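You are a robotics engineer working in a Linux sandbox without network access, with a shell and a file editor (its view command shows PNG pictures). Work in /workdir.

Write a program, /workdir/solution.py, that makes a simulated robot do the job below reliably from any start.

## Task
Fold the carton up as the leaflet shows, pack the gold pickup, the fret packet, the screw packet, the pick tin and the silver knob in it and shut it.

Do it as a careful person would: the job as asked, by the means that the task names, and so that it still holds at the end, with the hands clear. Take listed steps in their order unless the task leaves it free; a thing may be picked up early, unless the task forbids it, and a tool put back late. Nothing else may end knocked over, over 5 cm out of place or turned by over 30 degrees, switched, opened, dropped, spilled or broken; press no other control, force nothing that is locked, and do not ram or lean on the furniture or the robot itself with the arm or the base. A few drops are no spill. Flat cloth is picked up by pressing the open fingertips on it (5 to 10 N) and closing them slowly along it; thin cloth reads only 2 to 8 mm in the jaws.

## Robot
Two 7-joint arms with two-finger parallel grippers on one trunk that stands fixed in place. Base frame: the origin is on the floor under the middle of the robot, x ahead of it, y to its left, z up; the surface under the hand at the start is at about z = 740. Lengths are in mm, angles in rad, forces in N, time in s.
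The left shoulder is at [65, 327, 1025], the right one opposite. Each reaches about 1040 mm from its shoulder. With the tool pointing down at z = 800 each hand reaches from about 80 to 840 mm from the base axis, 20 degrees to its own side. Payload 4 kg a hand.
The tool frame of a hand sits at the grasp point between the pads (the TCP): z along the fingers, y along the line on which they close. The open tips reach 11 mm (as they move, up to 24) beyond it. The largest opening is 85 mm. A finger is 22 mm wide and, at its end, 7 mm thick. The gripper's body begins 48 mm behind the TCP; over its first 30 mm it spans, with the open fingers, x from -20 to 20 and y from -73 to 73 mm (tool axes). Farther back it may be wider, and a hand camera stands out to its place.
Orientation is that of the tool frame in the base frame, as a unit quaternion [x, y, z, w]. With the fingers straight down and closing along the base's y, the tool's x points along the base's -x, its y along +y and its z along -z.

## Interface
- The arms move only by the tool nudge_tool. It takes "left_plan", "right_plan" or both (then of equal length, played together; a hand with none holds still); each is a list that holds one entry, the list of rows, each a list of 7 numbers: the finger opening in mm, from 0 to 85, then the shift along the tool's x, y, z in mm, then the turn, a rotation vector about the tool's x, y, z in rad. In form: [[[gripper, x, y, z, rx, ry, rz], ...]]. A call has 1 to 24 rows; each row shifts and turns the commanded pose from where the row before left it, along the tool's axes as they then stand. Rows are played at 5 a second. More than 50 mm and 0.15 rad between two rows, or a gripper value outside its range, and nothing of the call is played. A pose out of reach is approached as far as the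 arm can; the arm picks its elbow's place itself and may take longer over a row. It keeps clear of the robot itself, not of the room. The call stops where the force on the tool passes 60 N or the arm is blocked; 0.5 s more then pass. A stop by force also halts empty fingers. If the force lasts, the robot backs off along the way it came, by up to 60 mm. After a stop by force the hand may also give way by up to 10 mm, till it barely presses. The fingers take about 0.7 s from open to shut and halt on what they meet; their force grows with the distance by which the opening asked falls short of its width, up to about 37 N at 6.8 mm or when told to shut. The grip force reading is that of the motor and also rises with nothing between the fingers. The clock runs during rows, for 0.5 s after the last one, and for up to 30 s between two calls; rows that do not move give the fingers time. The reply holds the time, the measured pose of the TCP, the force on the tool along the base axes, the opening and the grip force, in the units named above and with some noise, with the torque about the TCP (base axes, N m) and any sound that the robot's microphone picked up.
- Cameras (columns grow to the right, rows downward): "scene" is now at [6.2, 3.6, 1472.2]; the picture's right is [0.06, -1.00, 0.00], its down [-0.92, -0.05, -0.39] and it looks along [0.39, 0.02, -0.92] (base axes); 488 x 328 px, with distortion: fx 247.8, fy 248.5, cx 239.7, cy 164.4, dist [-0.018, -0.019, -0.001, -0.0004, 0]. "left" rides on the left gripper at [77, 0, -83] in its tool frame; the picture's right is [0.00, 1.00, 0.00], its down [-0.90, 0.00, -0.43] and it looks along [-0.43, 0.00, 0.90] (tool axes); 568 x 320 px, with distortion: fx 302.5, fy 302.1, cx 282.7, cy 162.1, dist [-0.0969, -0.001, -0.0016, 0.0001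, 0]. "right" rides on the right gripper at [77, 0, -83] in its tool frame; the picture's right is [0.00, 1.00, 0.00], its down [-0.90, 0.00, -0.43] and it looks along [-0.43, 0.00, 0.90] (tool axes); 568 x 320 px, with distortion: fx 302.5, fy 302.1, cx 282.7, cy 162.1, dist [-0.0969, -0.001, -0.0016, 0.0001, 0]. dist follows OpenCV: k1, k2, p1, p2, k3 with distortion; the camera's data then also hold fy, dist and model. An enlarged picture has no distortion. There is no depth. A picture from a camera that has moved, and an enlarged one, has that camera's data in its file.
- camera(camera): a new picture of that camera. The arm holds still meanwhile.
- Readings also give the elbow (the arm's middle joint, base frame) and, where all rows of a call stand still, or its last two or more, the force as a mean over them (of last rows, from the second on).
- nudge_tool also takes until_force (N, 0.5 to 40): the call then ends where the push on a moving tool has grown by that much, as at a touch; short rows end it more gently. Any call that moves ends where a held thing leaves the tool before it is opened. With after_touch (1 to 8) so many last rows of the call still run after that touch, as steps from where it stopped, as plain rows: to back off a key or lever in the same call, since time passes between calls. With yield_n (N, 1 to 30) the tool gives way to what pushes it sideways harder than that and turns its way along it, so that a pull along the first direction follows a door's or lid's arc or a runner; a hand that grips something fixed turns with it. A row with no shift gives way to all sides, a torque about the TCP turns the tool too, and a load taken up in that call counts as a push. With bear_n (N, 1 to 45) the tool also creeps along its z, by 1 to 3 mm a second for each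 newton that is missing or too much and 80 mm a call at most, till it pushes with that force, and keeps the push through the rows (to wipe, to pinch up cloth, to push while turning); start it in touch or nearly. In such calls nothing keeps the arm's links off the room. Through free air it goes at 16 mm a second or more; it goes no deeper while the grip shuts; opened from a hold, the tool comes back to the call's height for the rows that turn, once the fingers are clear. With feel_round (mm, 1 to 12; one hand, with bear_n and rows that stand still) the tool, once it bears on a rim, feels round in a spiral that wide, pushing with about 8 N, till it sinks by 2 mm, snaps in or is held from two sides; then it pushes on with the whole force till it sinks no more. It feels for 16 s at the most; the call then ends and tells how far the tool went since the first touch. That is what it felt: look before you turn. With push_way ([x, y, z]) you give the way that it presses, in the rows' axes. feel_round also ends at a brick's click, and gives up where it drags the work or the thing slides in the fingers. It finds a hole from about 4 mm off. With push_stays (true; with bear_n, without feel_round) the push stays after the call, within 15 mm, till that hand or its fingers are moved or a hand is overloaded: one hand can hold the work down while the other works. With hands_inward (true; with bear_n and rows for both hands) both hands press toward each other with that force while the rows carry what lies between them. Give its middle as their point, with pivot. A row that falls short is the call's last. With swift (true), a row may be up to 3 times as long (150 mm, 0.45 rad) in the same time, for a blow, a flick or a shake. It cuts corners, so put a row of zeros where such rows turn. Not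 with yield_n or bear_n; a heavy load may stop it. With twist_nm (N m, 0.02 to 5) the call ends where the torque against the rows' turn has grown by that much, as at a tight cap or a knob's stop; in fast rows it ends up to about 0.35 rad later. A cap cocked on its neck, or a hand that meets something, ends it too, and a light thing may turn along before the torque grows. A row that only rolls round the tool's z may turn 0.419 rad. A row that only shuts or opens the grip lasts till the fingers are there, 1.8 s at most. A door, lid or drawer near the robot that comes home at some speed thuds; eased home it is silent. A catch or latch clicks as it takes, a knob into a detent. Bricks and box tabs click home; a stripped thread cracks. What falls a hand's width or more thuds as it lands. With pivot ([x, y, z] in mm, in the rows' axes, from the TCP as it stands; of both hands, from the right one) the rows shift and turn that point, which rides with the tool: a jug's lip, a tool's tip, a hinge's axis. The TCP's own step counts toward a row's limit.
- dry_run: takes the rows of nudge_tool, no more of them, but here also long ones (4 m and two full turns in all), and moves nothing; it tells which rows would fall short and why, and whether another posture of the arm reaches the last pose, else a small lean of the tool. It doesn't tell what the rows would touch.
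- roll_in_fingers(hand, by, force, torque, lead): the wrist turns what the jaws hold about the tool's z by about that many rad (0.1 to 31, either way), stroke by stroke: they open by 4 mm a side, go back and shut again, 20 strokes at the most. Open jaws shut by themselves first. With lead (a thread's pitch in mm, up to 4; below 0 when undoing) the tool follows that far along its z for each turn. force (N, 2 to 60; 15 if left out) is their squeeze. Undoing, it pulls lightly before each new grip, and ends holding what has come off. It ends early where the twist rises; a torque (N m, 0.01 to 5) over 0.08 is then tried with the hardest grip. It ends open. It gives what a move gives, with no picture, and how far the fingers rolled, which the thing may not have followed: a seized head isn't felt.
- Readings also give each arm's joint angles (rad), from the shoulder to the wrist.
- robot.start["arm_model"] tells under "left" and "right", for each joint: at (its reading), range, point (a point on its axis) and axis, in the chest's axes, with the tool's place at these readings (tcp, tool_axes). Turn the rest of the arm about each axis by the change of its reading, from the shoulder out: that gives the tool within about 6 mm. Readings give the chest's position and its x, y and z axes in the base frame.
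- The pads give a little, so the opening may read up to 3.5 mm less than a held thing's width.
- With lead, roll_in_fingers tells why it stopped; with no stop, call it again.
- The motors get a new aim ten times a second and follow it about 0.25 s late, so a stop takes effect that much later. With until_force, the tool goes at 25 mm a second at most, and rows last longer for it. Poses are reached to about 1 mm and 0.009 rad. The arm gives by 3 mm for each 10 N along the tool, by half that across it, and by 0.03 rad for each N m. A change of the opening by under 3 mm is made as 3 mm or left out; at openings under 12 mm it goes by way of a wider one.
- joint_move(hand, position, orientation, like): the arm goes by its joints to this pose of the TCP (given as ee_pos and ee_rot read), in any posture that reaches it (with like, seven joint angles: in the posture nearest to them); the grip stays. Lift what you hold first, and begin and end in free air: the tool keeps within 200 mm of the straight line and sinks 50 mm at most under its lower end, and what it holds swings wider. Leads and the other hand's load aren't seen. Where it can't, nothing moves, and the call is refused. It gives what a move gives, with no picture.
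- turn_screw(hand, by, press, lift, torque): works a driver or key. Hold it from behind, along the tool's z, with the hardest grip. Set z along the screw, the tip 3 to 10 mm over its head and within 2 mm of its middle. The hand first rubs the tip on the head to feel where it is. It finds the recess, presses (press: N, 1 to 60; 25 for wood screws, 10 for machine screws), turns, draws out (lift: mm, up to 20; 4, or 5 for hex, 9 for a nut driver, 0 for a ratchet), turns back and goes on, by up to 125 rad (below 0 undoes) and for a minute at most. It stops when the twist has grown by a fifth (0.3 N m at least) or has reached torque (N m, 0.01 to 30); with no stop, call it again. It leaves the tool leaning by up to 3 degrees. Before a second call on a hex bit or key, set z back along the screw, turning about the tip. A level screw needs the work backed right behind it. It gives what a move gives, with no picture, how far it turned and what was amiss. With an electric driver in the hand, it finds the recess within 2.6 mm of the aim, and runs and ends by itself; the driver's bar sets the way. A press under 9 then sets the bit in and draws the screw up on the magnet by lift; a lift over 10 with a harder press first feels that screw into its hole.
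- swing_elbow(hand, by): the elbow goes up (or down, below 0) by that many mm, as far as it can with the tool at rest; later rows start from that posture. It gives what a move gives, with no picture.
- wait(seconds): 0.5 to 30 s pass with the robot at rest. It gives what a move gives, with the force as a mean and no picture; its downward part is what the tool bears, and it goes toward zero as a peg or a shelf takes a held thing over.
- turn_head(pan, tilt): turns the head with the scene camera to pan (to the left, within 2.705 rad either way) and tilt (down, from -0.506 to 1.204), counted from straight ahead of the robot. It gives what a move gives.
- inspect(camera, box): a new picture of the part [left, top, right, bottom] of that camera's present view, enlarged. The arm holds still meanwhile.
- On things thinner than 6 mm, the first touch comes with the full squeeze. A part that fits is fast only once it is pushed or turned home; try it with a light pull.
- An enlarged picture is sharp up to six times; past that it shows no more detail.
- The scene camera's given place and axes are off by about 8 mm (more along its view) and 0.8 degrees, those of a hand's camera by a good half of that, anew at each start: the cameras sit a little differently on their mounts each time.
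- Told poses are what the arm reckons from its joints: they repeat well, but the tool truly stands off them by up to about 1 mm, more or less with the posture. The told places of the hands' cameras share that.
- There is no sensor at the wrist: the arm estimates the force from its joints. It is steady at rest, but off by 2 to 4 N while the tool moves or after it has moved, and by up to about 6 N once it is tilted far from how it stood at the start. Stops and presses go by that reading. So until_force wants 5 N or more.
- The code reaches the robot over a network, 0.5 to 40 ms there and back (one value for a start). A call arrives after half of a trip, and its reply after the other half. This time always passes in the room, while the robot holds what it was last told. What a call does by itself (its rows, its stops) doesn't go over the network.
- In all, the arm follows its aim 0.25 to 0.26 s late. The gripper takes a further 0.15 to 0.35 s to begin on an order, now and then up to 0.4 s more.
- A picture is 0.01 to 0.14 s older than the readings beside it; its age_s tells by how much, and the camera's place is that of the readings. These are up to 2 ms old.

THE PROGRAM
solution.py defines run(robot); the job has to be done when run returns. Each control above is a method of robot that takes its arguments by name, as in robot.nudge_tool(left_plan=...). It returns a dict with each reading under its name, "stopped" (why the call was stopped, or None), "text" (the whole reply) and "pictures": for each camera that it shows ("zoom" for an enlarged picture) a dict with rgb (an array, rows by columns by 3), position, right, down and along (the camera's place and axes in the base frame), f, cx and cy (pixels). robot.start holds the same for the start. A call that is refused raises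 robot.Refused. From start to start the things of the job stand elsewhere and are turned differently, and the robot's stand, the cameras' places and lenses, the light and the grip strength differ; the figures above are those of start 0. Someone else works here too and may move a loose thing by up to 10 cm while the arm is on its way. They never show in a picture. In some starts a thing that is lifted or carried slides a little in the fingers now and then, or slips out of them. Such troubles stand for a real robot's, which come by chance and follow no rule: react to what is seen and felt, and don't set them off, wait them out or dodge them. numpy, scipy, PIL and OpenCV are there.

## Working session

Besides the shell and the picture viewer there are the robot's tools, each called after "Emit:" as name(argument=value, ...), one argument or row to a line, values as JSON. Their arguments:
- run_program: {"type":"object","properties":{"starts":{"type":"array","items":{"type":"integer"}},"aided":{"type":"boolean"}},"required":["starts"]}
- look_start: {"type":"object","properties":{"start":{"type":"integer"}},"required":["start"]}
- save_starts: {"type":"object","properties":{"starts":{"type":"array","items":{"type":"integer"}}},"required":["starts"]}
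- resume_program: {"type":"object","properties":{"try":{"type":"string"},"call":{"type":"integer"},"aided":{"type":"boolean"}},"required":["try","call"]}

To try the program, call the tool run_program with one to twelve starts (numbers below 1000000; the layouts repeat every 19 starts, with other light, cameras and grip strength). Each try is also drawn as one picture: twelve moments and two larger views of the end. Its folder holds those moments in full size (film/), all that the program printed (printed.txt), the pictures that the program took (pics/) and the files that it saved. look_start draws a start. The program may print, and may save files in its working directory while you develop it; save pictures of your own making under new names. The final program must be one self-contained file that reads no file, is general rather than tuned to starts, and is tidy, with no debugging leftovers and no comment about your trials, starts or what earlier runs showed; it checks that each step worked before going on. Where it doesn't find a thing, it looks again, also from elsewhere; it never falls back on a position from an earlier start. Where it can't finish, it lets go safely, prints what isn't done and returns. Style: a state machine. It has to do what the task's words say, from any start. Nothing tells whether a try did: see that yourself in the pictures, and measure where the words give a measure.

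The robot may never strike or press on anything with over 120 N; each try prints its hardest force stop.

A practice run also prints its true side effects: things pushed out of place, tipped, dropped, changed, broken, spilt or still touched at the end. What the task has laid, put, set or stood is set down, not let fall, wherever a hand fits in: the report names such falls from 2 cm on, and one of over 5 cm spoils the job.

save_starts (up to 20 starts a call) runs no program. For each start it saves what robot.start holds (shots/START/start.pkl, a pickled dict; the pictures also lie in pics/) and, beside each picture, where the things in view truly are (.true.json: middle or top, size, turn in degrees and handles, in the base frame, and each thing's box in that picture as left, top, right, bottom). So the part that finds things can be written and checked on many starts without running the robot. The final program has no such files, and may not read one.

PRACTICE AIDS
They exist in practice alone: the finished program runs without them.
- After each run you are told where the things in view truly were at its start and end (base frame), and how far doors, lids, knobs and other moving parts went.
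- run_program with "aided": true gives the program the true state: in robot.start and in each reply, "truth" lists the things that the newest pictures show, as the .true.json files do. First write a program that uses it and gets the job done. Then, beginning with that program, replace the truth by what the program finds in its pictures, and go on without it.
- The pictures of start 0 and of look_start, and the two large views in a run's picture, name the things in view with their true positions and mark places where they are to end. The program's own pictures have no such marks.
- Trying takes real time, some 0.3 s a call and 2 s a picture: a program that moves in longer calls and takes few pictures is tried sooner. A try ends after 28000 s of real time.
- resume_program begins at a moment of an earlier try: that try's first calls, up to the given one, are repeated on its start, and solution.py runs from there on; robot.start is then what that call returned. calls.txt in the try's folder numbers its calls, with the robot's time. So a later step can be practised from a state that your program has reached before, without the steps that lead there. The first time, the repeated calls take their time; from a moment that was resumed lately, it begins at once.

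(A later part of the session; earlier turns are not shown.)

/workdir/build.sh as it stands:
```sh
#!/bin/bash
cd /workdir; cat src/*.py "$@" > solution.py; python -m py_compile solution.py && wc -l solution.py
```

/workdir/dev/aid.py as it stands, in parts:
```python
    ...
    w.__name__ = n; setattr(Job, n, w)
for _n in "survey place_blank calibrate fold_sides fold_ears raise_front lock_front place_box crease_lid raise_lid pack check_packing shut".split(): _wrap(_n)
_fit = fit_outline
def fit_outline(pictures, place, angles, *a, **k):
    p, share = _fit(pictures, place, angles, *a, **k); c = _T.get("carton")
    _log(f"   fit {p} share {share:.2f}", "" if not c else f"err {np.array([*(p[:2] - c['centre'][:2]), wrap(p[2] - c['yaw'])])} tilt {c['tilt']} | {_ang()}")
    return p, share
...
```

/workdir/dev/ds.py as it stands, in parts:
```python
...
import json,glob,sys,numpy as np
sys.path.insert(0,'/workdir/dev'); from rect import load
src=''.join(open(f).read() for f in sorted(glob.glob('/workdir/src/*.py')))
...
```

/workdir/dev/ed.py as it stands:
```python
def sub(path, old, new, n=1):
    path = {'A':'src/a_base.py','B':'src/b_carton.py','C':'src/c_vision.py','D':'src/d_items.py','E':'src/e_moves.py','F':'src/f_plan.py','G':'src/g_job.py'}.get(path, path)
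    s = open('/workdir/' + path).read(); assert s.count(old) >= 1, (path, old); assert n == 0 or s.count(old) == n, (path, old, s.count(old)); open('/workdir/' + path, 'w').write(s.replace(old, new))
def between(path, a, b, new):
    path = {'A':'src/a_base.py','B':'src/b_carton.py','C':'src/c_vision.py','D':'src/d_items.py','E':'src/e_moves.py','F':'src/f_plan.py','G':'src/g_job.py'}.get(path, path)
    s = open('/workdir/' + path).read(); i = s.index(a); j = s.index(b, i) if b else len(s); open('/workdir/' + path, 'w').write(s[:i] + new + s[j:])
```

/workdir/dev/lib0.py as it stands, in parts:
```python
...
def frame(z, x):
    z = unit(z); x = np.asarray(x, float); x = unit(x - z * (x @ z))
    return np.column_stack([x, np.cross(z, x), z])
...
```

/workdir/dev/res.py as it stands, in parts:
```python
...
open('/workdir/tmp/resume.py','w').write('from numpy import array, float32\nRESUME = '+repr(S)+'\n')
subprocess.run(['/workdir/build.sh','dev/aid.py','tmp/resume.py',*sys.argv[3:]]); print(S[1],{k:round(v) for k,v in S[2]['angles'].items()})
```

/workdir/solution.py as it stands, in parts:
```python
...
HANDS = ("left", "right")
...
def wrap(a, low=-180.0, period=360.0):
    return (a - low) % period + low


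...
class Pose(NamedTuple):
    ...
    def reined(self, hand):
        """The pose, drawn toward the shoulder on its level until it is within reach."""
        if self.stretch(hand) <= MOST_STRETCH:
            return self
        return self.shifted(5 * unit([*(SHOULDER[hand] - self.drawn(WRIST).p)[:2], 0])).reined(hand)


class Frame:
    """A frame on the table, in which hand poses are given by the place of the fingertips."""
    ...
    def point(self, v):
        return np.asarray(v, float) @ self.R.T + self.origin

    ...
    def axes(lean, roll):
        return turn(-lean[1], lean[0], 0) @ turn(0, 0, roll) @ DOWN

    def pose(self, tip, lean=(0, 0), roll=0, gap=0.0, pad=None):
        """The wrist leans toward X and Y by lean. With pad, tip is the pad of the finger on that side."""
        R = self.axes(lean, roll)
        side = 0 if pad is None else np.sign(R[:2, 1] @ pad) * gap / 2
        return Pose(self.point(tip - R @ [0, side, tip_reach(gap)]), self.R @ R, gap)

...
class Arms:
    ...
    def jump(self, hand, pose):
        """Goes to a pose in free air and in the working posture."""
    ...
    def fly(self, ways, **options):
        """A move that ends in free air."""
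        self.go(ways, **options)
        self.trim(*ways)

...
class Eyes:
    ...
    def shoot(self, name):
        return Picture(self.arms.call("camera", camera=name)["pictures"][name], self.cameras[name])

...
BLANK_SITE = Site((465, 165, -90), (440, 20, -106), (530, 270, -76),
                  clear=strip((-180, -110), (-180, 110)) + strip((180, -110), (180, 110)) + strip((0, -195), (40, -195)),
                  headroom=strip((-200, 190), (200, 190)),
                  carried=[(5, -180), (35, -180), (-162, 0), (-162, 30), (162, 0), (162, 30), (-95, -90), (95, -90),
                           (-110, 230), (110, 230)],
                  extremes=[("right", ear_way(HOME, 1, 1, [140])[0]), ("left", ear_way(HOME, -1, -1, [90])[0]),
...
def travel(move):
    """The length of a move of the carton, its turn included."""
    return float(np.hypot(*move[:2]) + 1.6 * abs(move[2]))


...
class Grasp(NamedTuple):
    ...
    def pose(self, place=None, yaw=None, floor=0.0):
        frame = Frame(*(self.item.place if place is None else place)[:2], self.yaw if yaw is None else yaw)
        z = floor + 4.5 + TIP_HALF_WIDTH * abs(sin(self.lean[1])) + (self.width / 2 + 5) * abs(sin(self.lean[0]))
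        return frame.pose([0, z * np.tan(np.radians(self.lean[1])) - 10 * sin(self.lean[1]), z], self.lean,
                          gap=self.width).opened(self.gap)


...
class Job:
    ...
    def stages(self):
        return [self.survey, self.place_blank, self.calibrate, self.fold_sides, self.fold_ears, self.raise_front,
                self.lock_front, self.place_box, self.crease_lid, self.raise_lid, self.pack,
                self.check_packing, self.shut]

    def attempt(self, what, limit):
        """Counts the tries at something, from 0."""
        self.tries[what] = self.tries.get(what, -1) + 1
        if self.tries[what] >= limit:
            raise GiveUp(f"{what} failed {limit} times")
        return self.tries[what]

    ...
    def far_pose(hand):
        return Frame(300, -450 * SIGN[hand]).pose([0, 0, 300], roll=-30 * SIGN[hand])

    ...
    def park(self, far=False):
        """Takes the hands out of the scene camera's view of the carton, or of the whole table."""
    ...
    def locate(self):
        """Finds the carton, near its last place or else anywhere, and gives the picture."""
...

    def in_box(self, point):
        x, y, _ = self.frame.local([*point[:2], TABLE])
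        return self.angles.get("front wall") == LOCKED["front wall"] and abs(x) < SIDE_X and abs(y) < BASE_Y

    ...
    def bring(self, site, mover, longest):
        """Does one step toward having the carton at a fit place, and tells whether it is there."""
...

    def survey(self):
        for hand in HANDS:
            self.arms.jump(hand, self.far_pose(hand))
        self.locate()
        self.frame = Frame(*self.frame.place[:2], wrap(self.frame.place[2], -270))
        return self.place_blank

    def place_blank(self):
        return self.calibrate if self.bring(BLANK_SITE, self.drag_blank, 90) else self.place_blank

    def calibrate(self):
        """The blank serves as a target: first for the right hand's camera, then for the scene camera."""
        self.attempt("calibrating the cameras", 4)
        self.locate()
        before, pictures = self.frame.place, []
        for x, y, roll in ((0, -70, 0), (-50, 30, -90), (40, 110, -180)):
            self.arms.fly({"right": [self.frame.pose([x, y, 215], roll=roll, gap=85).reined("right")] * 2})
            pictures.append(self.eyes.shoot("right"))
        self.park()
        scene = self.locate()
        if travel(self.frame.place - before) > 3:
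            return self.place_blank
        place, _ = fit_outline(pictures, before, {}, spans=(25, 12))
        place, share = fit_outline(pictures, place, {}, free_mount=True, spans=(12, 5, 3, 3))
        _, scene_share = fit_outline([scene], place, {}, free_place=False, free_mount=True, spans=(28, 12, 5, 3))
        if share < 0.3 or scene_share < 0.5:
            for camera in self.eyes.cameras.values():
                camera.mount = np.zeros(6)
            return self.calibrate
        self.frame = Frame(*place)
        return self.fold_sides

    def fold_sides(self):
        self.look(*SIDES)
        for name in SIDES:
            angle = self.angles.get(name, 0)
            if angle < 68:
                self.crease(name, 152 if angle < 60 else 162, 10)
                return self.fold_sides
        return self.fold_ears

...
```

```bash
cd /workdir; for s in 51 38 54 56; do echo "## $s"; ./lg 058_start$s | grep -E "drag|route|fit|STOP|>|HITCH|pick " | grep -v "share 0\.[0-4]" | cut -c1-110 | sed 's/tilt.*//' | paste -sd' ' | sed 's/   fit/\nfit/g; s/  */ /g' | cut -c1-230; done
```

```text
## 51

fit [520.3 119.2 -38.8] share 0.81 err [ 6.3 16.2 0.2] 
fit [520.4 119.2 -38.8] share 0.81 err [ 6.4 16.2 0.2] items pick 1.00 [ 8. 14.3] | screw 1.00 [ 8.8 13. ] | silver 0.94 [ 7.3 12.9] | fret 0.93 [ 6.3 12.5] | go route [470.4 179.2 -86.8] 24 unfit 0.5 risk 0 [] drag [-29.1 34.9 -2
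fit [489.6 155.7 -61.9] share 0.91 err [ 4.6 14.7 0.1] items pick 1.00 [ 8. 14.3] | screw 1.00 [ 8.7 13. ] | silver 0.94 [ 7.2 12.9] | gold 0.92 [ 3.1 12.5] | fr route [470.4 179.2 -86.8] 11 unfit 0.5 risk 0 [] drag [-19.2 23.6 -2
fit [469.5 182.9 -83.9] share 0.96 err [ 4.5 14.9 0.1] items pick 1.00 [ 8. 14.3] | screw 1.00 [ 8.8 13. ] | gold 0.93 [ 4.1 12.7] | fret 0.93 [ 5.6 12.4] | silv route [470.4 179.2 -86.8] 2 unfit 0.5 risk 0 [] drag [ 0.9 -3.6 -2.9
fit [470.5 179.6 -87.2] share 0.95 err [ 4.5 15.6 -0.2] items screw 1.00 [ 8.4 13.4] | pick 1.00 [ 8. 14.3] | silver 0.97 [ 6.8 12.9] | fret 0.93 [ 5.8 12.4] | go route [470.4 179.2 -86.8] 1 unfit 0.5 risk 0 []
## 38

fit [ 391.2 262. -110.1] share 0.77 err [ 6.2 2. -0.1] 
fit [ 391.2 262. -110.1] share 0.77 err [ 6.2 2. -0.1] items pick 1.00 [5.6 1.8] | screw 1.00 [4.4 2. ] | gold 0.94 [6.3 2.4] | fret 0.90 [6.2 2.3] | silver 0.83 route [461.2 182. -90.1] 21 unfit 7.1 risk 10 ['pick tin', 'silver k
fit [ 391.2 261.9 -110.1] share 0.77 err [ 6.2 1.9 -0.1] items pick 1.00 [6.2 1.7] | screw 1.00 [4.4 2.1] | gold 0.94 [6.1 2.3] | fret 0.90 [6.7 1.7] | silver 0.84 route [461.2 182. -90.1] 21 unfit 3.1 risk 10 ['silver knob'] pick
fit [ 391.2 261.9 -110.1] share 0.77 err [ 6.2 1.9 -0.1] items pick 1.00 [5.2 1.7] | screw 1.00 [4.5 2. ] | gold 0.94 [6.2 2.4] | fret 0.90 [6.7 1.6] | silver 0.86 route [461.2 182. -90.1] 21 unfit 0.2 risk 10 [] drag [ 45.6 -52. 
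fit [431.1 215.6 -98.2] share 0.86 err [ 6.1 1.6 -0.2] items pick 1.00 [5.7 1.7] | screw 1.00 [4.4 2. ] | gold 0.94 [6. 2.4] | fret 0.91 [6.7 1.7] | silver 0.84 route [461.2 182. -90.1] 9 unfit 0.2 risk 0 [] drag [ 30.1 -33.6 8.1]
fit [458.2 185.4 -90.6] share 0.94 err [6.2 1.4 0.4] items pick 1.00 [5.2 1.7] | screw 1.00 [4.4 2. ] | gold 0.94 [6. 2.5] | fret 0.91 [6.2 2.1] | silver 0.85 route [461.2 182. -90.1] 1 unfit 0.2 risk 0 []
## 54

fit [ 548.6 81.4 -178.5] share 0.93 err [20.6 6.4 -0.5] 
fit [ 548.5 81.4 -178.4] share 0.93 err [20.5 6.4 -0.4] items silver 1.06 [16.5 1.4] | screw 1.00 [16. 3.8] | pick 1.00 [19.6 0.8] | fret 0.96 [15. 1.6] | go route [468.5 161.4 -90.4] 39 unfit 0.0 risk 0 [] drag [-36.7 36.7 23.8] 
fit [ 518.8 107.2 -157.5] share 0.90 err [19.8 8.2 0.5] items silver 1.10 [16.1 2.5] | screw 1.00 [16. 3.3] | pick 1.00 [19.8 1. ] | fret 0.98 [15.4 1.3] | go route [468.5 161.4 -90.4] 28 unfit 0.0 risk 0 [] drag [-36.6 39.5 22.6]
fit [ 489.4 135.1 -137. ] share 0.91 err [19.4 8.1 0. ] items silver 1.08 [16. 2.2] | pick 1.00 [19.6 0.8] | screw 1.00 [15.5 2.8] | gold 0.96 [14.2 6.2] | fr route [468.5 161.4 -90.4] 18 unfit 0.0 risk 0 [] drag [-20.9 26.3 10.5]
fit [ 474.6 155.7 -128. ] share 0.91 err [19.6 7.7 0. ] items silver 1.08 [16.2 2.1] | screw 1.00 [15.5 2.8] | pick 0.98 [18.7 0.8] | gold 0.95 [14.7 5. ] | fr route [468.5 161.4 -90.4] 12 unfit 0.0 risk 17 [] drag [-6.1 5.7 37.5]
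fit [473.8 150.6 -96.8] share 0.79 err [17.8 8.6 0.2] items silver 1.09 [16.2 2.1] | pick 1.00 [19.5 0.7] | screw 1.00 [16. 3.2] | fret 0.97 [15. 1.3] | go route [468.5 161.4 -90.4] 5 unfit 0.0 risk 4 [] drag [-5.3 10.8 6.3] [-120
fit [470.2 158. -91.6] share 0.79 err [18.2 8. 0.4] items silver 1.08 [16.2 2.2] | screw 1.00 [16. 3.3] | pick 0.99 [19.5 0.8] | gold 0.95 [14.6 6.1] | fr route [468.5 161.4 -90.4] 1 unfit 0.4 risk 30 []
## 56

fit [571.1 187.3 -25.2] share 0.85 err [24.1 4.3 -0.2] 
fit [571. 187.3 -25.2] share 0.85 err [24. 4.3 -0.2] items silver 1.00 [23.2 -2.3] | screw 1.00 [30.8 -7.1] | pick 1.00 [30.9 -3. ] | gold 0.98 [26.9 -4.1] | fr route [481. 217.3 -89.2] 29 unfit 2.0 risk 0 [] drag [-41.1 13.7 -29.
fit [537.4 208. -47.7] share 0.71 err [21.4 2. -0.7] items silver 1.04 [23.6 -2.4] | screw 1.00 [30.8 -6.7] | pick 0.99 [31. -3.] | gold 0.98 [26.7 -4.1] | fret route [481. 217.3 -89.2] 18 unfit 2.0 risk 0 [] drag [-41.1 6.8 -30.2
fit [505.4 223.5 -71.9] share 0.74 err [21.4 2.5 0.1] items screw 1.00 [31.3 -6.5] | pick 0.99 [31.1 -1.9] | gold 0.99 [26.9 -3.9] | silver 0.98 [23.9 -2.6] | fr route [481. 217.3 -89.2] 8 unfit 2.0 risk 0 [] drag [-24.4 -6.2 -17.
fit [486.8 224.2 -86. ] share 0.80 err [21.8 3.2 -0. ] items pick 0.99 [30.2 -2.5] | screw 0.98 [32. -6.7] | gold 0.98 [26.1 -3.6] | fret 0.95 [32.2 -1. ] | silv route [481. 217.3 -89.2] 4 unfit 2.0 risk 0 [] drag [-5.8 -7. -3.2] 
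fit [483.5 219.5 -88.6] share 0.77 err [23.5 2.5 0.4] items silver 1.04 [23.3 -2.8] | screw 1.00 [31.2 -6.7] | pick 1.00 [30.6 -2.1] | gold 0.98 [26.4 -4. ] | fr route [481. 217.3 -89.2] 1 unfit 2.0 risk 0 []
```

```bash
cd /workdir; python - <<'EOF'
import sys; sys.path.insert(0,'/workdir/dev')
from ed import *
between('G', '    def survey(self):', '    def fold_sides(', '''    def survey(self):
        for hand in HANDS:
            self.arms.jump(hand, self.far_pose(hand))
        self.locate()
        self.frame = Frame(*self.frame.place[:2], wrap(self.frame.place[2], -270))
        return self.place_blank if self.calibrate() else self.survey

    def place_blank(self):
        return self.fold_sides if self.bring(BLANK_SITE, self.drag_blank, 90) and self.calibrate() else self.place_blank

''')
sub('G', '''    def in_box(self, point):''', '''    def calibrate(self):
        """The blank serves as a target: first for the right hand's camera, then for the scene camera."""
        lower = 15 * (self.attempt("calibrating the cameras", 8) % 3)
        before, pictures = self.frame.place, []
        for x, y, roll in ((0, -70, 0), (-50, 30, -90), (40, 110, -180)):
            over = Frame(*np.clip(self.frame.point([x, y, 0])[:2], [380, -200], [700, 210]))
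            self.arms.fly({"right": [over.pose([0, 0, 230 - lower], roll=roll, gap=85).reined("right")] * 2})
            pictures.append(self.eyes.shoot("right"))
        self.park(far=True)
        scene = self.locate()
        if travel(self.frame.place - before) > 3:
            return False
        place, _ = fit_outline(pictures, before, {}, spans=(40, 25, 12))
        place, share = fit_outline(pictures, place, {}, free_mount=True, spans=(12, 5, 3, 3))
        scene.camera.mount[:3] += scene.axes[:, :2] @ (place - before)[:2]
        _, scene_share = fit_outline([scene], place, {}, free_place=False, free_mount=True, spans=(20, 10, 5, 3))
        if share < 0.3 or scene_share < 0.5:
            for camera in self.eyes.cameras.values():
                camera.mount = np.zeros(6)
            return False
        self.frame = Frame(*place)
        return True

    def in_box(self, point):''')
sub('G', 'self.place_blank, self.calibrate, self.fold_sides', 'self.place_blank, self.fold_sides')
sub('dev/aid.py', 'place_blank calibrate fold_sides', 'place_blank fold_sides')
EOF
./build.sh dev/aid.py; python -c "import ast;ast.parse(open('solution.py').read())"
```

```text
1845 solution.py
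```

Emit:
run_program(
  starts=[51,38,52,42,56,43],
  aided=true,
)

```text
start 51: the program ran to its end; ended at 738 s after 348 calls; force stops 0; side effects: none; picture: runs/059_start51/film.png
truly, at the start (base frame, mm): carton middle [514.0, 103.0, 741.0], turned -39.0 degrees; gold pickup middle [610.0, -132.0, 751.0], turned 9.0 degrees; carton inside top [515.0, 104.0, 743.0], turned -39.0 degrees; fret packet middle [696.0, -16.0, 749.0], turned -71.0 degrees; screw packet middle [847.0, -117.0, 750.0], turned -176.0 degrees; pick tin middle [799.0, 61.0, 748.0], turned 49.0 degrees; silver knob middle [810.0, -52.0, 750.0], turned 28.0 degrees; carton back wall middle [572.0, 175.0, 741.0], turned to -0.0 degrees (shut 90.0, open 0.0); carton left back ear middle [474.0, 253.0, 741.0], turned to 0.0 degrees (shut 90.0, open 0.0); carton left side middle [416.0, 181.0, 741.0], turned to 0.0 degrees (shut 90.0, open 0.0); carton lid middle [627.0, 244.0, 741.0], turned to -0.0 degrees (shut 90.0, open 0.0); carton left lid wing middle [539.0, 318.0, 741.0], turned to 0.0 degrees (shut 90.0, open 0.0); carton front wall middle [456.0, 30.0, 741.0], turned to -0.0 degrees (shut 90.0, open 0.0); carton left front ear middle [357.0, 107.0, 741.0], turned to -0.0 degrees (shut 90.0, open 0.0); carton right back ear middle [669.0, 97.0, 741.0], turned to 0.0 degrees (shut 90.0, open 0.0); carton right side middle [612.0, 25.0, 741.0], turned to 0.0 degrees (shut 90.0, open 0.0)
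truly, at the end (base frame, mm): carton middle [395.0, 170.0, 741.0], turned -89.0 degrees; gold pickup middle [412.0, 229.0, 754.0], turned 91.0 degrees; carton inside top [397.0, 170.0, 743.0], turned -89.0 degrees; fret packet middle [407.0, 174.0, 752.0], turned 1.0 degrees; pick tin middle [425.0, 115.0, 751.0], turned 65.0 degrees; carton left lid wing middle [397.0, 266.0, 771.0], turned to 94.1 degrees (shut 90.0, open 0.0); carton left side middle [393.0, 272.0, 765.0], turned to 89.2 degrees (shut 90.0, open 0.0); carton right side middle [397.0, 68.0, 765.0], turned to 89.2 degrees (shut 90.0, open 0.0); carton right lid wing middle [401.0, 75.0, 771.0], turned to 96.6 degrees (shut 90.0, open 0.0); carton left back ear middle [457.0, 247.0, 765.0], turned to 95.4 degrees (shut 90.0, open 0.0); care case middle [407.0, 583.0, 756.0], turned -45.0 degrees; carton right back ear middle [461.0, 96.0, 765.0], turned to 94.0 degrees (shut 90.0, open 0.0); carton right front ear middle [331.0, 96.0, 765.0], turned to 89.6 degrees (shut 90.0, open 0.0); carton lid middle [402.0, 170.0, 788.0], turned to 92.1 degrees (shut 90.0, open 0.0); carton wall top middle [329.0, 169.0, 789.0], turned to 89.2 degrees (shut 90.0, open 0.0); carton lid flap middle [337.0, 169.0, 769.0], turned to 87.7 degrees (shut 90.0, open 0.0)
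truly, parts that move: carton back wall turns from 90 (shut) to 0 (open) degrees: -0 at the start, -0.1 to 90.7 on the way, 88.5 at the end; carton left back ear turns from 90 (shut) to 0 (open) degrees: 0 at the start, -27.4 to 163.2 on the way, 95.4 at the end; carton left side turns from 90 (shut) to 0 (open) degrees: 0 at the start, 0 to 145.9 on the way, 89.2 at the end; carton lid turns from 90 (shut) to 0 (open) degrees: -0 at the start, -1.5 to 92.1 on the way, 92.1 at the end; carton left lid wing turns from 90 (shut) to 0 (open) degrees: 0 at the start, 0 to 162 on the way, 94.1 at the end; carton front wall turns from 90 (shut) to 0 (open) degrees: -0 at the start, -0.1 to 90.5 on the way, 89.4 at the end; carton left front ear turns from 90 (shut) to 0 (open) degrees: -0 at the start, -27.4 to 152.5 on the way, 89.6 at the end; carton right back ear turns from 90 (shut) to 0 (open) degrees: 0 at the start, -21.5 to 161 on the way, 94 at the end
1179s LBE=95 LW=94 LS=89 L=92 RBE=94 RFE=90 RW=97 RS=89 {'calibrating the cameras': 1, 'taking the silver knob': 1, 'taking the screw packet': 1, 'taking the pick tin': 1}

start 38: the program ran to its end; ended at 747 s after 331 calls; force stops 0; side effects: none; picture: runs/059_start38/film.png
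truly, at the start (base frame, mm): carton middle [385.0, 260.0, 741.0], turned -110.0 degrees; gold pickup middle [607.0, -20.0, 751.0], turned 160.0 degrees; carton inside top [386.0, 259.0, 743.0], turned -110.0 degrees; fret packet middle [343.0, -54.0, 749.0], turned -101.0 degrees; screw packet middle [458.0, -96.0, 750.0], turned 148.0 degrees; pick tin middle [441.0, 31.0, 748.0], turned -151.0 degrees; silver knob middle [373.0, 57.0, 750.0], turned -70.0 degrees; thumbwheel post middle [490.0, -244.0, 760.0], turned -90.0 degrees; thumbwheel post middle [490.0, -288.0, 760.0], turned -90.0 degrees; amber volume knob middle [420.0, -225.0, 748.0], turned -90.0 degrees; knurled gold stud middle [490.0, -332.0, 756.0], turned -90.0 degrees; black tone knob middle [420.0, -281.0, 748.0], turned -90.0 degrees; saddle bridge middle [560.0, -310.0, 746.0], turned 0.0 degrees; gold tailpiece middle [612.0, -310.0, 747.0], turned 0.0 degrees; carton left back ear middle [515.0, 345.0, 741.0], turned to 0.0 degrees (shut 90.0, open 0.0); carton left side middle [428.0, 377.0, 741.0], turned to 0.0 degrees (shut 90.0, open 0.0)
truly, at the end (base frame, mm): carton middle [390.0, 190.0, 741.0], turned -86.0 degrees; gold pickup middle [403.0, 248.0, 754.0], turned -86.0 degrees; carton inside top [392.0, 190.0, 743.0], turned -86.0 degrees; fret packet middle [401.0, 192.0, 752.0], turned 4.0 degrees; screw packet middle [368.0, 132.0, 753.0], turned -176.0 degrees; pick tin middle [421.0, 136.0, 751.0], turned -132.0 degrees; silver knob middle [351.0, 239.0, 753.0], turned -50.0 degrees; carton left lid wing middle [386.0, 285.0, 771.0], turned to 94.1 degrees (shut 90.0, open 0.0); carton left side middle [383.0, 291.0, 765.0], turned to 89.1 degrees (shut 90.0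, open 0.0); carton left back ear middle [451.0, 269.0, 765.0], turned to 89.5 degrees (shut 90.0, open 0.0); carton right side middle [397.0, 88.0, 765.0], turned to 89.1 degrees (shut 90.0, open 0.0); carton right lid wing middle [398.0, 95.0, 771.0], turned to 96.0 degrees (shut 90.0, open 0.0); carton left front ear middle [319.0, 258.0, 765.0], turned to 89.6 degrees (shut 90.0, open 0.0); amber volume knob middle [420.0, -225.0, 748.0], turned -90.0 degrees; carton right front ear middle [329.0, 113.0, 765.0], turned to 89.6 degrees (shut 90.0, open 0.0); carton right back ear middle [461.0, 119.0, 765.0], turned to 89.6 degrees (shut 90.0, open 0.0)
truly, parts that move: carton left back ear turns from 90 (shut) to 0 (open) degrees: 0 at the start, -26.6 to 161.9 on the way, 89.5 at the end; carton left side turns from 90 (shut) to 0 (open) degrees: 0 at the start, 0 to 145.6 on the way, 89.1 at the end; carton left front ear turns from 90 (shut) to 0 (open) degrees: -0 at the start, -26.6 to 144.2 on the way, 89.6 at the end; carton inner wall turns from 90 (shut) to 0 (open) degrees: -0 at the start, -0 to 110.2 on the way, 94.4 at the end; carton wall top turns from 90 (shut) to 0 (open) degrees: -0 at the start, -0 to 86.8 on the way, 84.7 at the end; carton front wall turns from 90 (shut) to 0 (open) degrees: -0 at the start, -0.1 to 95.3 on the way, 89.4 at the end; carton right side turns from 90 (shut) to 0 (open) degrees: 0 at the start, 0 to 142.6 on the way, 89.1 at the end; carton back wall turns from 90 (shut) to 0 (open) degrees: -0 at the start, -0.1 to 90.7 on the way, 89.8 at the end
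1239s LBE=90 LFE=90 LW=94 LS=89 RBE=90 RFE=90 RW=96 RS=89 {'calibrating the cameras': 1, 'taking the pick tin': 1, 'taking the silver knob': 1}

start 52: the program ran to its end; ended at 749 s after 343 calls; force stops 0; side effects: none; picture: runs/059_start52/film.png
truly, at the start (base frame, mm): carton middle [511.0, 166.0, 741.0], turned -82.0 degrees; gold pickup middle [638.0, -195.0, 751.0], turned -97.0 degrees; carton inside top [512.0, 166.0, 743.0], turned -82.0 degrees; fret packet middle [576.0, -68.0, 749.0], turned 77.0 degrees; screw packet middle [324.0, -63.0, 750.0], turned -50.0 degrees; pick tin middle [418.0, -88.0, 748.0], turned 30.0 degrees; silver knob middle [441.0, -158.0, 750.0], turned 164.0 degrees; carton left side middle [493.0, 290.0, 741.0], turned to 0.0 degrees (shut 90.0, open 0.0); carton front wall middle [419.0, 153.0, 741.0], turned to -0.0 degrees (shut 90.0, open 0.0); carton back wall middle [602.0, 180.0, 741.0], turned to -0.0 degrees (shut 90.0, open 0.0); carton left front ear middle [399.0, 276.0, 741.0], turned to -0.0 degrees (shut 90.0, open 0.0); carton left back ear middle [584.0, 303.0, 741.0], turned to 0.0 degrees (shut 90.0, open 0.0); carton wall top middle [392.0, 149.0, 741.0], turned to -0.0 degrees (shut 90.0, open 0.0); thumbwheel post middle [490.0, -394.0, 760.0], turned -90.0 degrees; amber volume knob middle [420.0, -375.0, 748.0], turned -90.0 degrees; carton inner wall middle [366.0, 145.0, 741.0], turned to 0.0 degrees (shut 90.0, open 0.0)
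truly, at the end (base frame, mm): carton middle [393.0, 177.0, 741.0], turned -88.0 degrees; gold pickup middle [406.0, 235.0, 754.0], turned -88.0 degrees; carton inside top [395.0, 177.0, 743.0], turned -88.0 degrees; fret packet middle [405.0, 180.0, 752.0], turned -178.0 degrees; pick tin middle [423.0, 121.0, 751.0], turned 47.0 degrees; silver knob middle [358.0, 227.0, 753.0], turned 165.0 degrees; carton left lid wing middle [394.0, 273.0, 770.0], turned to 94.5 degrees (shut 90.0, open 0.0); carton left side middle [390.0, 279.0, 765.0], turned to 89.4 degrees (shut 90.0, open 0.0); carton right side middle [397.0, 75.0, 765.0], turned to 89.2 degrees (shut 90.0, open 0.0); carton right lid wing middle [401.0, 82.0, 770.0], turned to 96.5 degrees (shut 90.0, open 0.0); carton left back ear middle [455.0, 254.0, 765.0], turned to 92.2 degrees (shut 90.0, open 0.0); carton left front ear middle [325.0, 247.0, 765.0], turned to 89.6 degrees (shut 90.0, open 0.0); carton right front ear middle [330.0, 102.0, 765.0], turned to 89.6 degrees (shut 90.0, open 0.0); carton right back ear middle [460.0, 104.0, 765.0], turned to 92.2 degrees (shut 90.0, open 0.0); carton lid middle [400.0, 177.0, 788.0], turned to 92.7 degrees (shut 90.0, open 0.0); carton wall top middle [327.0, 175.0, 789.0], turned to 89.5 degrees (shut 90.0, open 0.0)
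truly, parts that move: carton left side turns from 90 (shut) to 0 (open) degrees: 0 at the start, 0 to 146.4 on the way, 89.4 at the end; carton front wall turns from 90 (shut) to 0 (open) degrees: -0 at the start, -0.1 to 90.5 on the way, 89.4 at the end; carton back wall turns from 90 (shut) to 0 (open) degrees: -0 at the start, -0.1 to 90.7 on the way, 87.8 at the end; carton left front ear turns from 90 (shut) to 0 (open) degrees: -0 at the start, -27.9 to 153.3 on the way, 89.6 at the end; carton left back ear turns from 90 (shut) to 0 (open) degrees: 0 at the start, -27.9 to 162.8 on the way, 92.2 at the end; carton wall top turns from 90 (shut) to 0 (open) degrees: -0 at the start, -0 to 97.5 on the way, 89.5 at the end; carton inner wall turns from 90 (shut) to 0 (open) degrees: 0 at the start, 0 to 100.2 on the way, 89.6 at the end; carton right front ear turns from 90 (shut) to 0 (open) degrees: -0 at the start, -23.5 to 151.6 on the way, 89.6 at the end
pack: stopped in row 11 (right hand): the held thing left the tool
pack: stopped in row 11 (right hand): the held thing left the tool
1184s LBE=92 LFE=90 LW=94 LS=89 L=93 RBE=92 RFE=90 RW=96 RS=89 {'calibrating the cameras': 1, 'taking the silver knob': 2, 'recovering in pack': 1, 'taking the screw packet': 1}

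start 42: the program ran to its end; ended at 827 s after 386 calls; force stops 0; side effects: none; picture: runs/059_start42/film.png
truly, at the start (base frame, mm): carton middle [620.0, 238.0, 741.0], turned -166.0 degrees; gold pickup middle [837.0, 38.0, 751.0], turned 25.0 degrees; carton inside top [620.0, 237.0, 743.0], turned -166.0 degrees; fret packet middle [737.0, -211.0, 749.0], turned -107.0 degrees; screw packet middle [570.0, -92.0, 750.0], turned 135.0 degrees; pick tin middle [823.0, -101.0, 748.0], turned -120.0 degrees; silver knob middle [619.0, -148.0, 750.0], turned -55.0 degrees; carton right side middle [498.0, 208.0, 741.0], turned to 0.0 degrees (shut 90.0, open 0.0); carton right front ear middle [476.0, 300.0, 741.0], turned to -0.0 degrees (shut 90.0, open 0.0); carton right back ear middle [521.0, 119.0, 741.0], turned to 0.0 degrees (shut 90.0, open 0.0); carton front wall middle [597.0, 328.0, 741.0], turned to -0.0 degrees (shut 90.0, open 0.0); carton wall top middle [591.0, 354.0, 741.0], turned to -0.0 degrees (shut 90.0, open 0.0); carton inner wall middle [585.0, 380.0, 741.0], turned to 0.0 degrees (shut 90.0, open 0.0); carton back wall middle [642.0, 148.0, 741.0], turned to -0.0 degrees (shut 90.0, open 0.0); carton right lid wing middle [553.0, 33.0, 741.0], turned to 0.0 degrees (shut 90.0, open 0.0); carton lid middle [663.0, 63.0, 741.0], turned to -0.0 degrees (shut 90.0, open 0.0)
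truly, at the end (base frame, mm): carton middle [393.0, 171.0, 741.0], turned -88.0 degrees; gold pickup middle [407.0, 227.0, 754.0], turned 92.0 degrees; carton inside top [395.0, 171.0, 743.0], turned -88.0 degrees; fret packet middle [404.0, 173.0, 752.0], turned 2.0 degrees; screw packet middle [371.0, 113.0, 753.0], turned -178.0 degrees; pick tin middle [423.0, 115.0, 751.0], turned -103.0 degrees; silver knob middle [358.0, 220.0, 753.0], turned -48.0 degrees; carton left lid wing middle [395.0, 266.0, 771.0], turned to 94.6 degrees (shut 90.0, open 0.0); carton left side middle [391.0, 272.0, 765.0], turned to 89.6 degrees (shut 90.0, open 0.0); carton right lid wing middle [400.0, 75.0, 771.0], turned to 94.7 degrees (shut 90.0, open 0.0); carton right side middle [396.0, 69.0, 765.0], turned to 89.1 degrees (shut 90.0, open 0.0); carton left back ear middle [456.0, 248.0, 765.0], turned to 92.0 degrees (shut 90.0, open 0.0); carton left front ear middle [326.0, 241.0, 765.0], turned to 89.6 degrees (shut 90.0, open 0.0); care case middle [407.0, 583.0, 756.0], turned -45.0 degrees; carton right front ear middle [330.0, 96.0, 765.0], turned to 89.6 degrees (shut 90.0, open 0.0); carton right back ear middle [460.0, 97.0, 765.0], turned to 91.8 degrees (shut 90.0, open 0.0)
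truly, parts that move: carton right side turns from 90 (shut) to 0 (open) degrees: 0 at the start, 0 to 143.4 on the way, 89.1 at the end; carton right front ear turns from 90 (shut) to 0 (open) degrees: -0 at the start, -20.4 to 151.6 on the way, 89.6 at the end; carton right back ear turns from 90 (shut) to 0 (open) degrees: 0 at the start, -20.4 to 163 on the way, 91.8 at the end; carton front wall turns from 90 (shut) to 0 (open) degrees: -0 at the start, -0.1 to 95.6 on the way, 89.4 at the end; carton wall top turns from 90 (shut) to 0 (open) degrees: -0 at the start, -0 to 97.9 on the way, 88.8 at the end; carton inner wall turns from 90 (shut) to 0 (open) degrees: 0 at the start, 0 to 99.5 on the way, 90.3 at the end; carton back wall turns from 90 (shut) to 0 (open) degrees: -0 at the start, -0.1 to 90.7 on the way, 88.1 at the end; carton right lid wing turns from 90 (shut) to 0 (open) degrees: 0 at the start, 0 to 159.1 on the way, 94.7 at the end
pack: the silver knob isn't in the jaws
1371s LBE=92 LFE=90 LW=95 LS=90 RBE=92 RFE=90 RW=95 RS=89 {'calibrating the cameras': 1, 'taking the silver knob': 1, 'taking the pick tin': 1, 'taking the gold pickup': 1}

start 56: the program ran to its end; ended at 728 s after 342 calls; force stops 0; side effects: none; picture: runs/059_start56/film.png
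truly, at the start (base frame, mm): carton middle [547.0, 183.0, 741.0], turned -25.0 degrees; gold pickup middle [644.0, -69.0, 751.0], turned 32.0 degrees; carton inside top [547.0, 185.0, 743.0], turned -25.0 degrees; fret packet middle [760.0, 56.0, 749.0], turned -83.0 degrees; screw packet middle [765.0, -172.0, 750.0], turned -66.0 degrees; pick tin middle [722.0, -22.0, 748.0], turned 94.0 degrees; silver knob middle [566.0, -53.0, 750.0], turned 161.0 degrees; carton left side middle [433.0, 236.0, 741.0], turned to 0.0 degrees (shut 90.0, open 0.0); carton back wall middle [586.0, 267.0, 741.0], turned to -0.0 degrees (shut 90.0, open 0.0); carton front wall middle [507.0, 99.0, 741.0], turned to -0.0 degrees (shut 90.0, open 0.0); carton left back ear middle [473.0, 320.0, 741.0], turned to 0.0 degrees (shut 90.0, open 0.0); carton left front ear middle [393.0, 150.0, 741.0], turned to -0.0 degrees (shut 90.0, open 0.0); carton wall top middle [496.0, 75.0, 741.0], turned to -0.0 degrees (shut 90.0, open 0.0); carton inner wall middle [485.0, 51.0, 741.0], turned to -0.0 degrees (shut 90.0, open 0.0); carton right side middle [660.0, 130.0, 741.0], turned to 0.0 degrees (shut 90.0, open 0.0); carton lid middle [623.0, 346.0, 741.0], turned to -0.0 degrees (shut 90.0, open 0.0)
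truly, at the end (base frame, mm): carton middle [408.0, 221.0, 741.0], turned -85.0 degrees; gold pickup middle [420.0, 279.0, 754.0], turned 95.0 degrees; carton inside top [409.0, 221.0, 743.0], turned -85.0 degrees; fret packet middle [418.0, 224.0, 752.0], turned 5.0 degrees; screw packet middle [389.0, 163.0, 753.0], turned 5.0 degrees; pick tin middle [440.0, 167.0, 751.0], turned 114.0 degrees; silver knob middle [370.0, 269.0, 753.0], turned 180.0 degrees; carton left lid wing middle [404.0, 316.0, 771.0], turned to 94.5 degrees (shut 90.0, open 0.0); carton left side middle [399.0, 322.0, 765.0], turned to 89.1 degrees (shut 90.0, open 0.0); carton left back ear middle [466.0, 301.0, 765.0], turned to 92.8 degrees (shut 90.0, open 0.0); carton left front ear middle [336.0, 288.0, 765.0], turned to 89.6 degrees (shut 90.0, open 0.0); carton right side middle [416.0, 119.0, 765.0], turned to 89.1 degrees (shut 90.0, open 0.0); carton right lid wing middle [419.0, 126.0, 771.0], turned to 95.5 degrees (shut 90.0, open 0.0); care case middle [407.0, 654.0, 756.0], turned -45.0 degrees; carton lid middle [415.0, 221.0, 789.0], turned to 92.0 degrees (shut 90.0, open 0.0); carton right front ear middle [348.0, 143.0, 765.0], turned to 89.6 degrees (shut 90.0, open 0.0)
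truly, parts that move: carton left side turns from 90 (shut) to 0 (open) degrees: 0 at the start, 0 to 144.4 on the way, 89.1 at the end; carton back wall turns from 90 (shut) to 0 (open) degrees: -0 at the start, -0.1 to 90.7 on the way, 88.4 at the end; carton front wall turns from 90 (shut) to 0 (open) degrees: -0 at the start, -0.1 to 95.4 on the way, 89.4 at the end; carton left back ear turns from 90 (shut) to 0 (open) degrees: 0 at the start, -23.3 to 162.7 on the way, 92.8 at the end; carton left front ear turns from 90 (shut) to 0 (open) degrees: -0 at the start, -23.3 to 151.6 on the way, 89.6 at the end; carton wall top turns from 90 (shut) to 0 (open) degrees: -0 at the start, -0 to 96.3 on the way, 88.8 at the end; carton inner wall turns from 90 (shut) to 0 (open) degrees: -0 at the start, -0 to 103.5 on the way, 90.3 at the end; carton right side turns from 90 (shut) to 0 (open) degrees: 0 at the start, 0 to 143.4 on the way, 89.1 at the end
1231s LBE=93 LFE=90 LW=94 LS=89 L=92 RFE=90 RW=96 RS=89 {'calibrating the cameras': 1, 'taking the pick tin': 1, 'taking the screw packet': 1, 'taking the fret packet': 1}

start 43: the program ran to its end; ended at 757 s after 335 calls; force stops 0; side effects: none; picture: runs/059_start43/film.png
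truly, at the start (base frame, mm): carton middle [376.0, 245.0, 741.0], turned -118.0 degrees; gold pickup middle [333.0, 66.0, 751.0], turned -107.0 degrees; carton inside top [378.0, 244.0, 743.0], turned -118.0 degrees; fret packet middle [429.0, 9.0, 749.0], turned 30.0 degrees; screw packet middle [511.0, -142.0, 750.0], turned -62.0 degrees; pick tin middle [386.0, -67.0, 748.0], turned 120.0 degrees; silver knob middle [494.0, -22.0, 750.0], turned 71.0 degrees; carton left back ear middle [516.0, 313.0, 741.0], turned to 0.0 degrees (shut 90.0, open 0.0); thumbwheel post middle [440.0, -294.0, 760.0], turned -90.0 degrees; carton left lid wing middle [592.0, 262.0, 741.0], turned to 0.0 degrees (shut 90.0, open 0.0); carton left side middle [434.0, 356.0, 741.0], turned to 0.0 degrees (shut 90.0, open 0.0); thumbwheel post middle [440.0, -338.0, 760.0], turned -90.0 degrees; amber volume knob middle [370.0, -275.0, 748.0], turned -90.0 degrees; box leaflet middle [779.0, -85.0, 873.0], turned -93.0 degrees; carton back wall middle [459.0, 202.0, 741.0], turned to -0.0 degrees (shut 90.0, open 0.0); saddle bridge middle [510.0, -360.0, 746.0], turned 0.0 degrees
truly, at the end (base frame, mm): carton middle [390.0, 209.0, 741.0], turned -85.0 degrees; carton inside top [392.0, 209.0, 743.0], turned -85.0 degrees; fret packet middle [403.0, 213.0, 752.0], turned -175.0 degrees; screw packet middle [370.0, 151.0, 753.0], turned 5.0 degrees; carton left lid wing middle [385.0, 304.0, 772.0], turned to 94.5 degrees (shut 90.0, open 0.0); carton left side middle [381.0, 310.0, 765.0], turned to 89.1 degrees (shut 90.0, open 0.0); carton left back ear middle [448.0, 290.0, 765.0], turned to 92.1 degrees (shut 90.0, open 0.0); carton right side middle [399.0, 107.0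, 765.0], turned to 89.1 degrees (shut 90.0, open 0.0); carton right lid wing middle [403.0, 115.0, 772.0], turned to 96.6 degrees (shut 90.0, open 0.0); carton lid middle [397.0, 209.0, 789.0], turned to 91.8 degrees (shut 90.0, open 0.0); carton right front ear middle [331.0, 131.0, 765.0], turned to 89.6 degrees (shut 90.0, open 0.0); amber volume knob middle [370.0, -275.0, 748.0], turned -90.0 degrees; carton right back ear middle [461.0, 140.0, 765.0], turned to 92.2 degrees (shut 90.0, open 0.0); carton wall top middle [324.0, 203.0, 789.0], turned to 87.5 degrees (shut 90.0, open 0.0); carton back wall middle [460.0, 215.0, 765.0], turned to 87.6 degrees (shut 90.0, open 0.0); thumbwheel post middle [440.0, -294.0, 760.0], turned -90.0 degrees
truly, parts that move: carton left back ear turns from 90 (shut) to 0 (open) degrees: 0 at the start, -27.9 to 163 on the way, 92.1 at the end; carton left lid wing turns from 90 (shut) to 0 (open) degrees: 0 at the start, 0 to 163.9 on the way, 94.5 at the end; carton left side turns from 90 (shut) to 0 (open) degrees: 0 at the start, 0 to 146.5 on the way, 89.1 at the end; carton back wall turns from 90 (shut) to 0 (open) degrees: -0 at the start, -0.1 to 90.7 on the way, 87.6 at the end; carton left front ear turns from 90 (shut) to 0 (open) degrees: -0 at the start, -27.9 to 152.2 on the way, 89.6 at the end; carton right lid wing turns from 90 (shut) to 0 (open) degrees: 0 at the start, 0 to 162.3 on the way, 96.6 at the end; carton inner wall turns from 90 (shut) to 0 (open) degrees: -0 at the start, -0 to 110.2 on the way, 91.6 at the end; carton wall top turns from 90 (shut) to 0 (open) degrees: -0 at the start, -0 to 89.8 on the way, 87.5 at the end
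1242s LBE=92 LW=94 LS=89 L=92 RBE=92 RW=97 RS=89 WT=88 {'calibrating the cameras': 1, 'taking the gold pickup': 1, 'taking the fret packet': 1}
```

```bash
cd /workdir; cat build.sh; wc -l src/*.py; ./build.sh; wc -l solution.py; python -m pyflakes solution.py 2>&1 | head -20; ls runs | tail -15
```

```text
#!/bin/bash
cd /workdir; cat src/*.py "$@" > solution.py; python -m py_compile solution.py && wc -l solution.py
  236 src/a_base.py
   83 src/b_carton.py
  252 src/c_vision.py
  125 src/d_items.py
  154 src/e_moves.py
  266 src/f_plan.py
  614 src/g_job.py
 1730 total
1730 solution.py
1730 solution.py
python3.13: No module named pyflakes
056_start42
056_start50
056_start51
056_start52
057_start51
058_start38
058_start51
058_start54
058_start56
059_start38
059_start42
059_start43
059_start51
059_start52
059_start56
```

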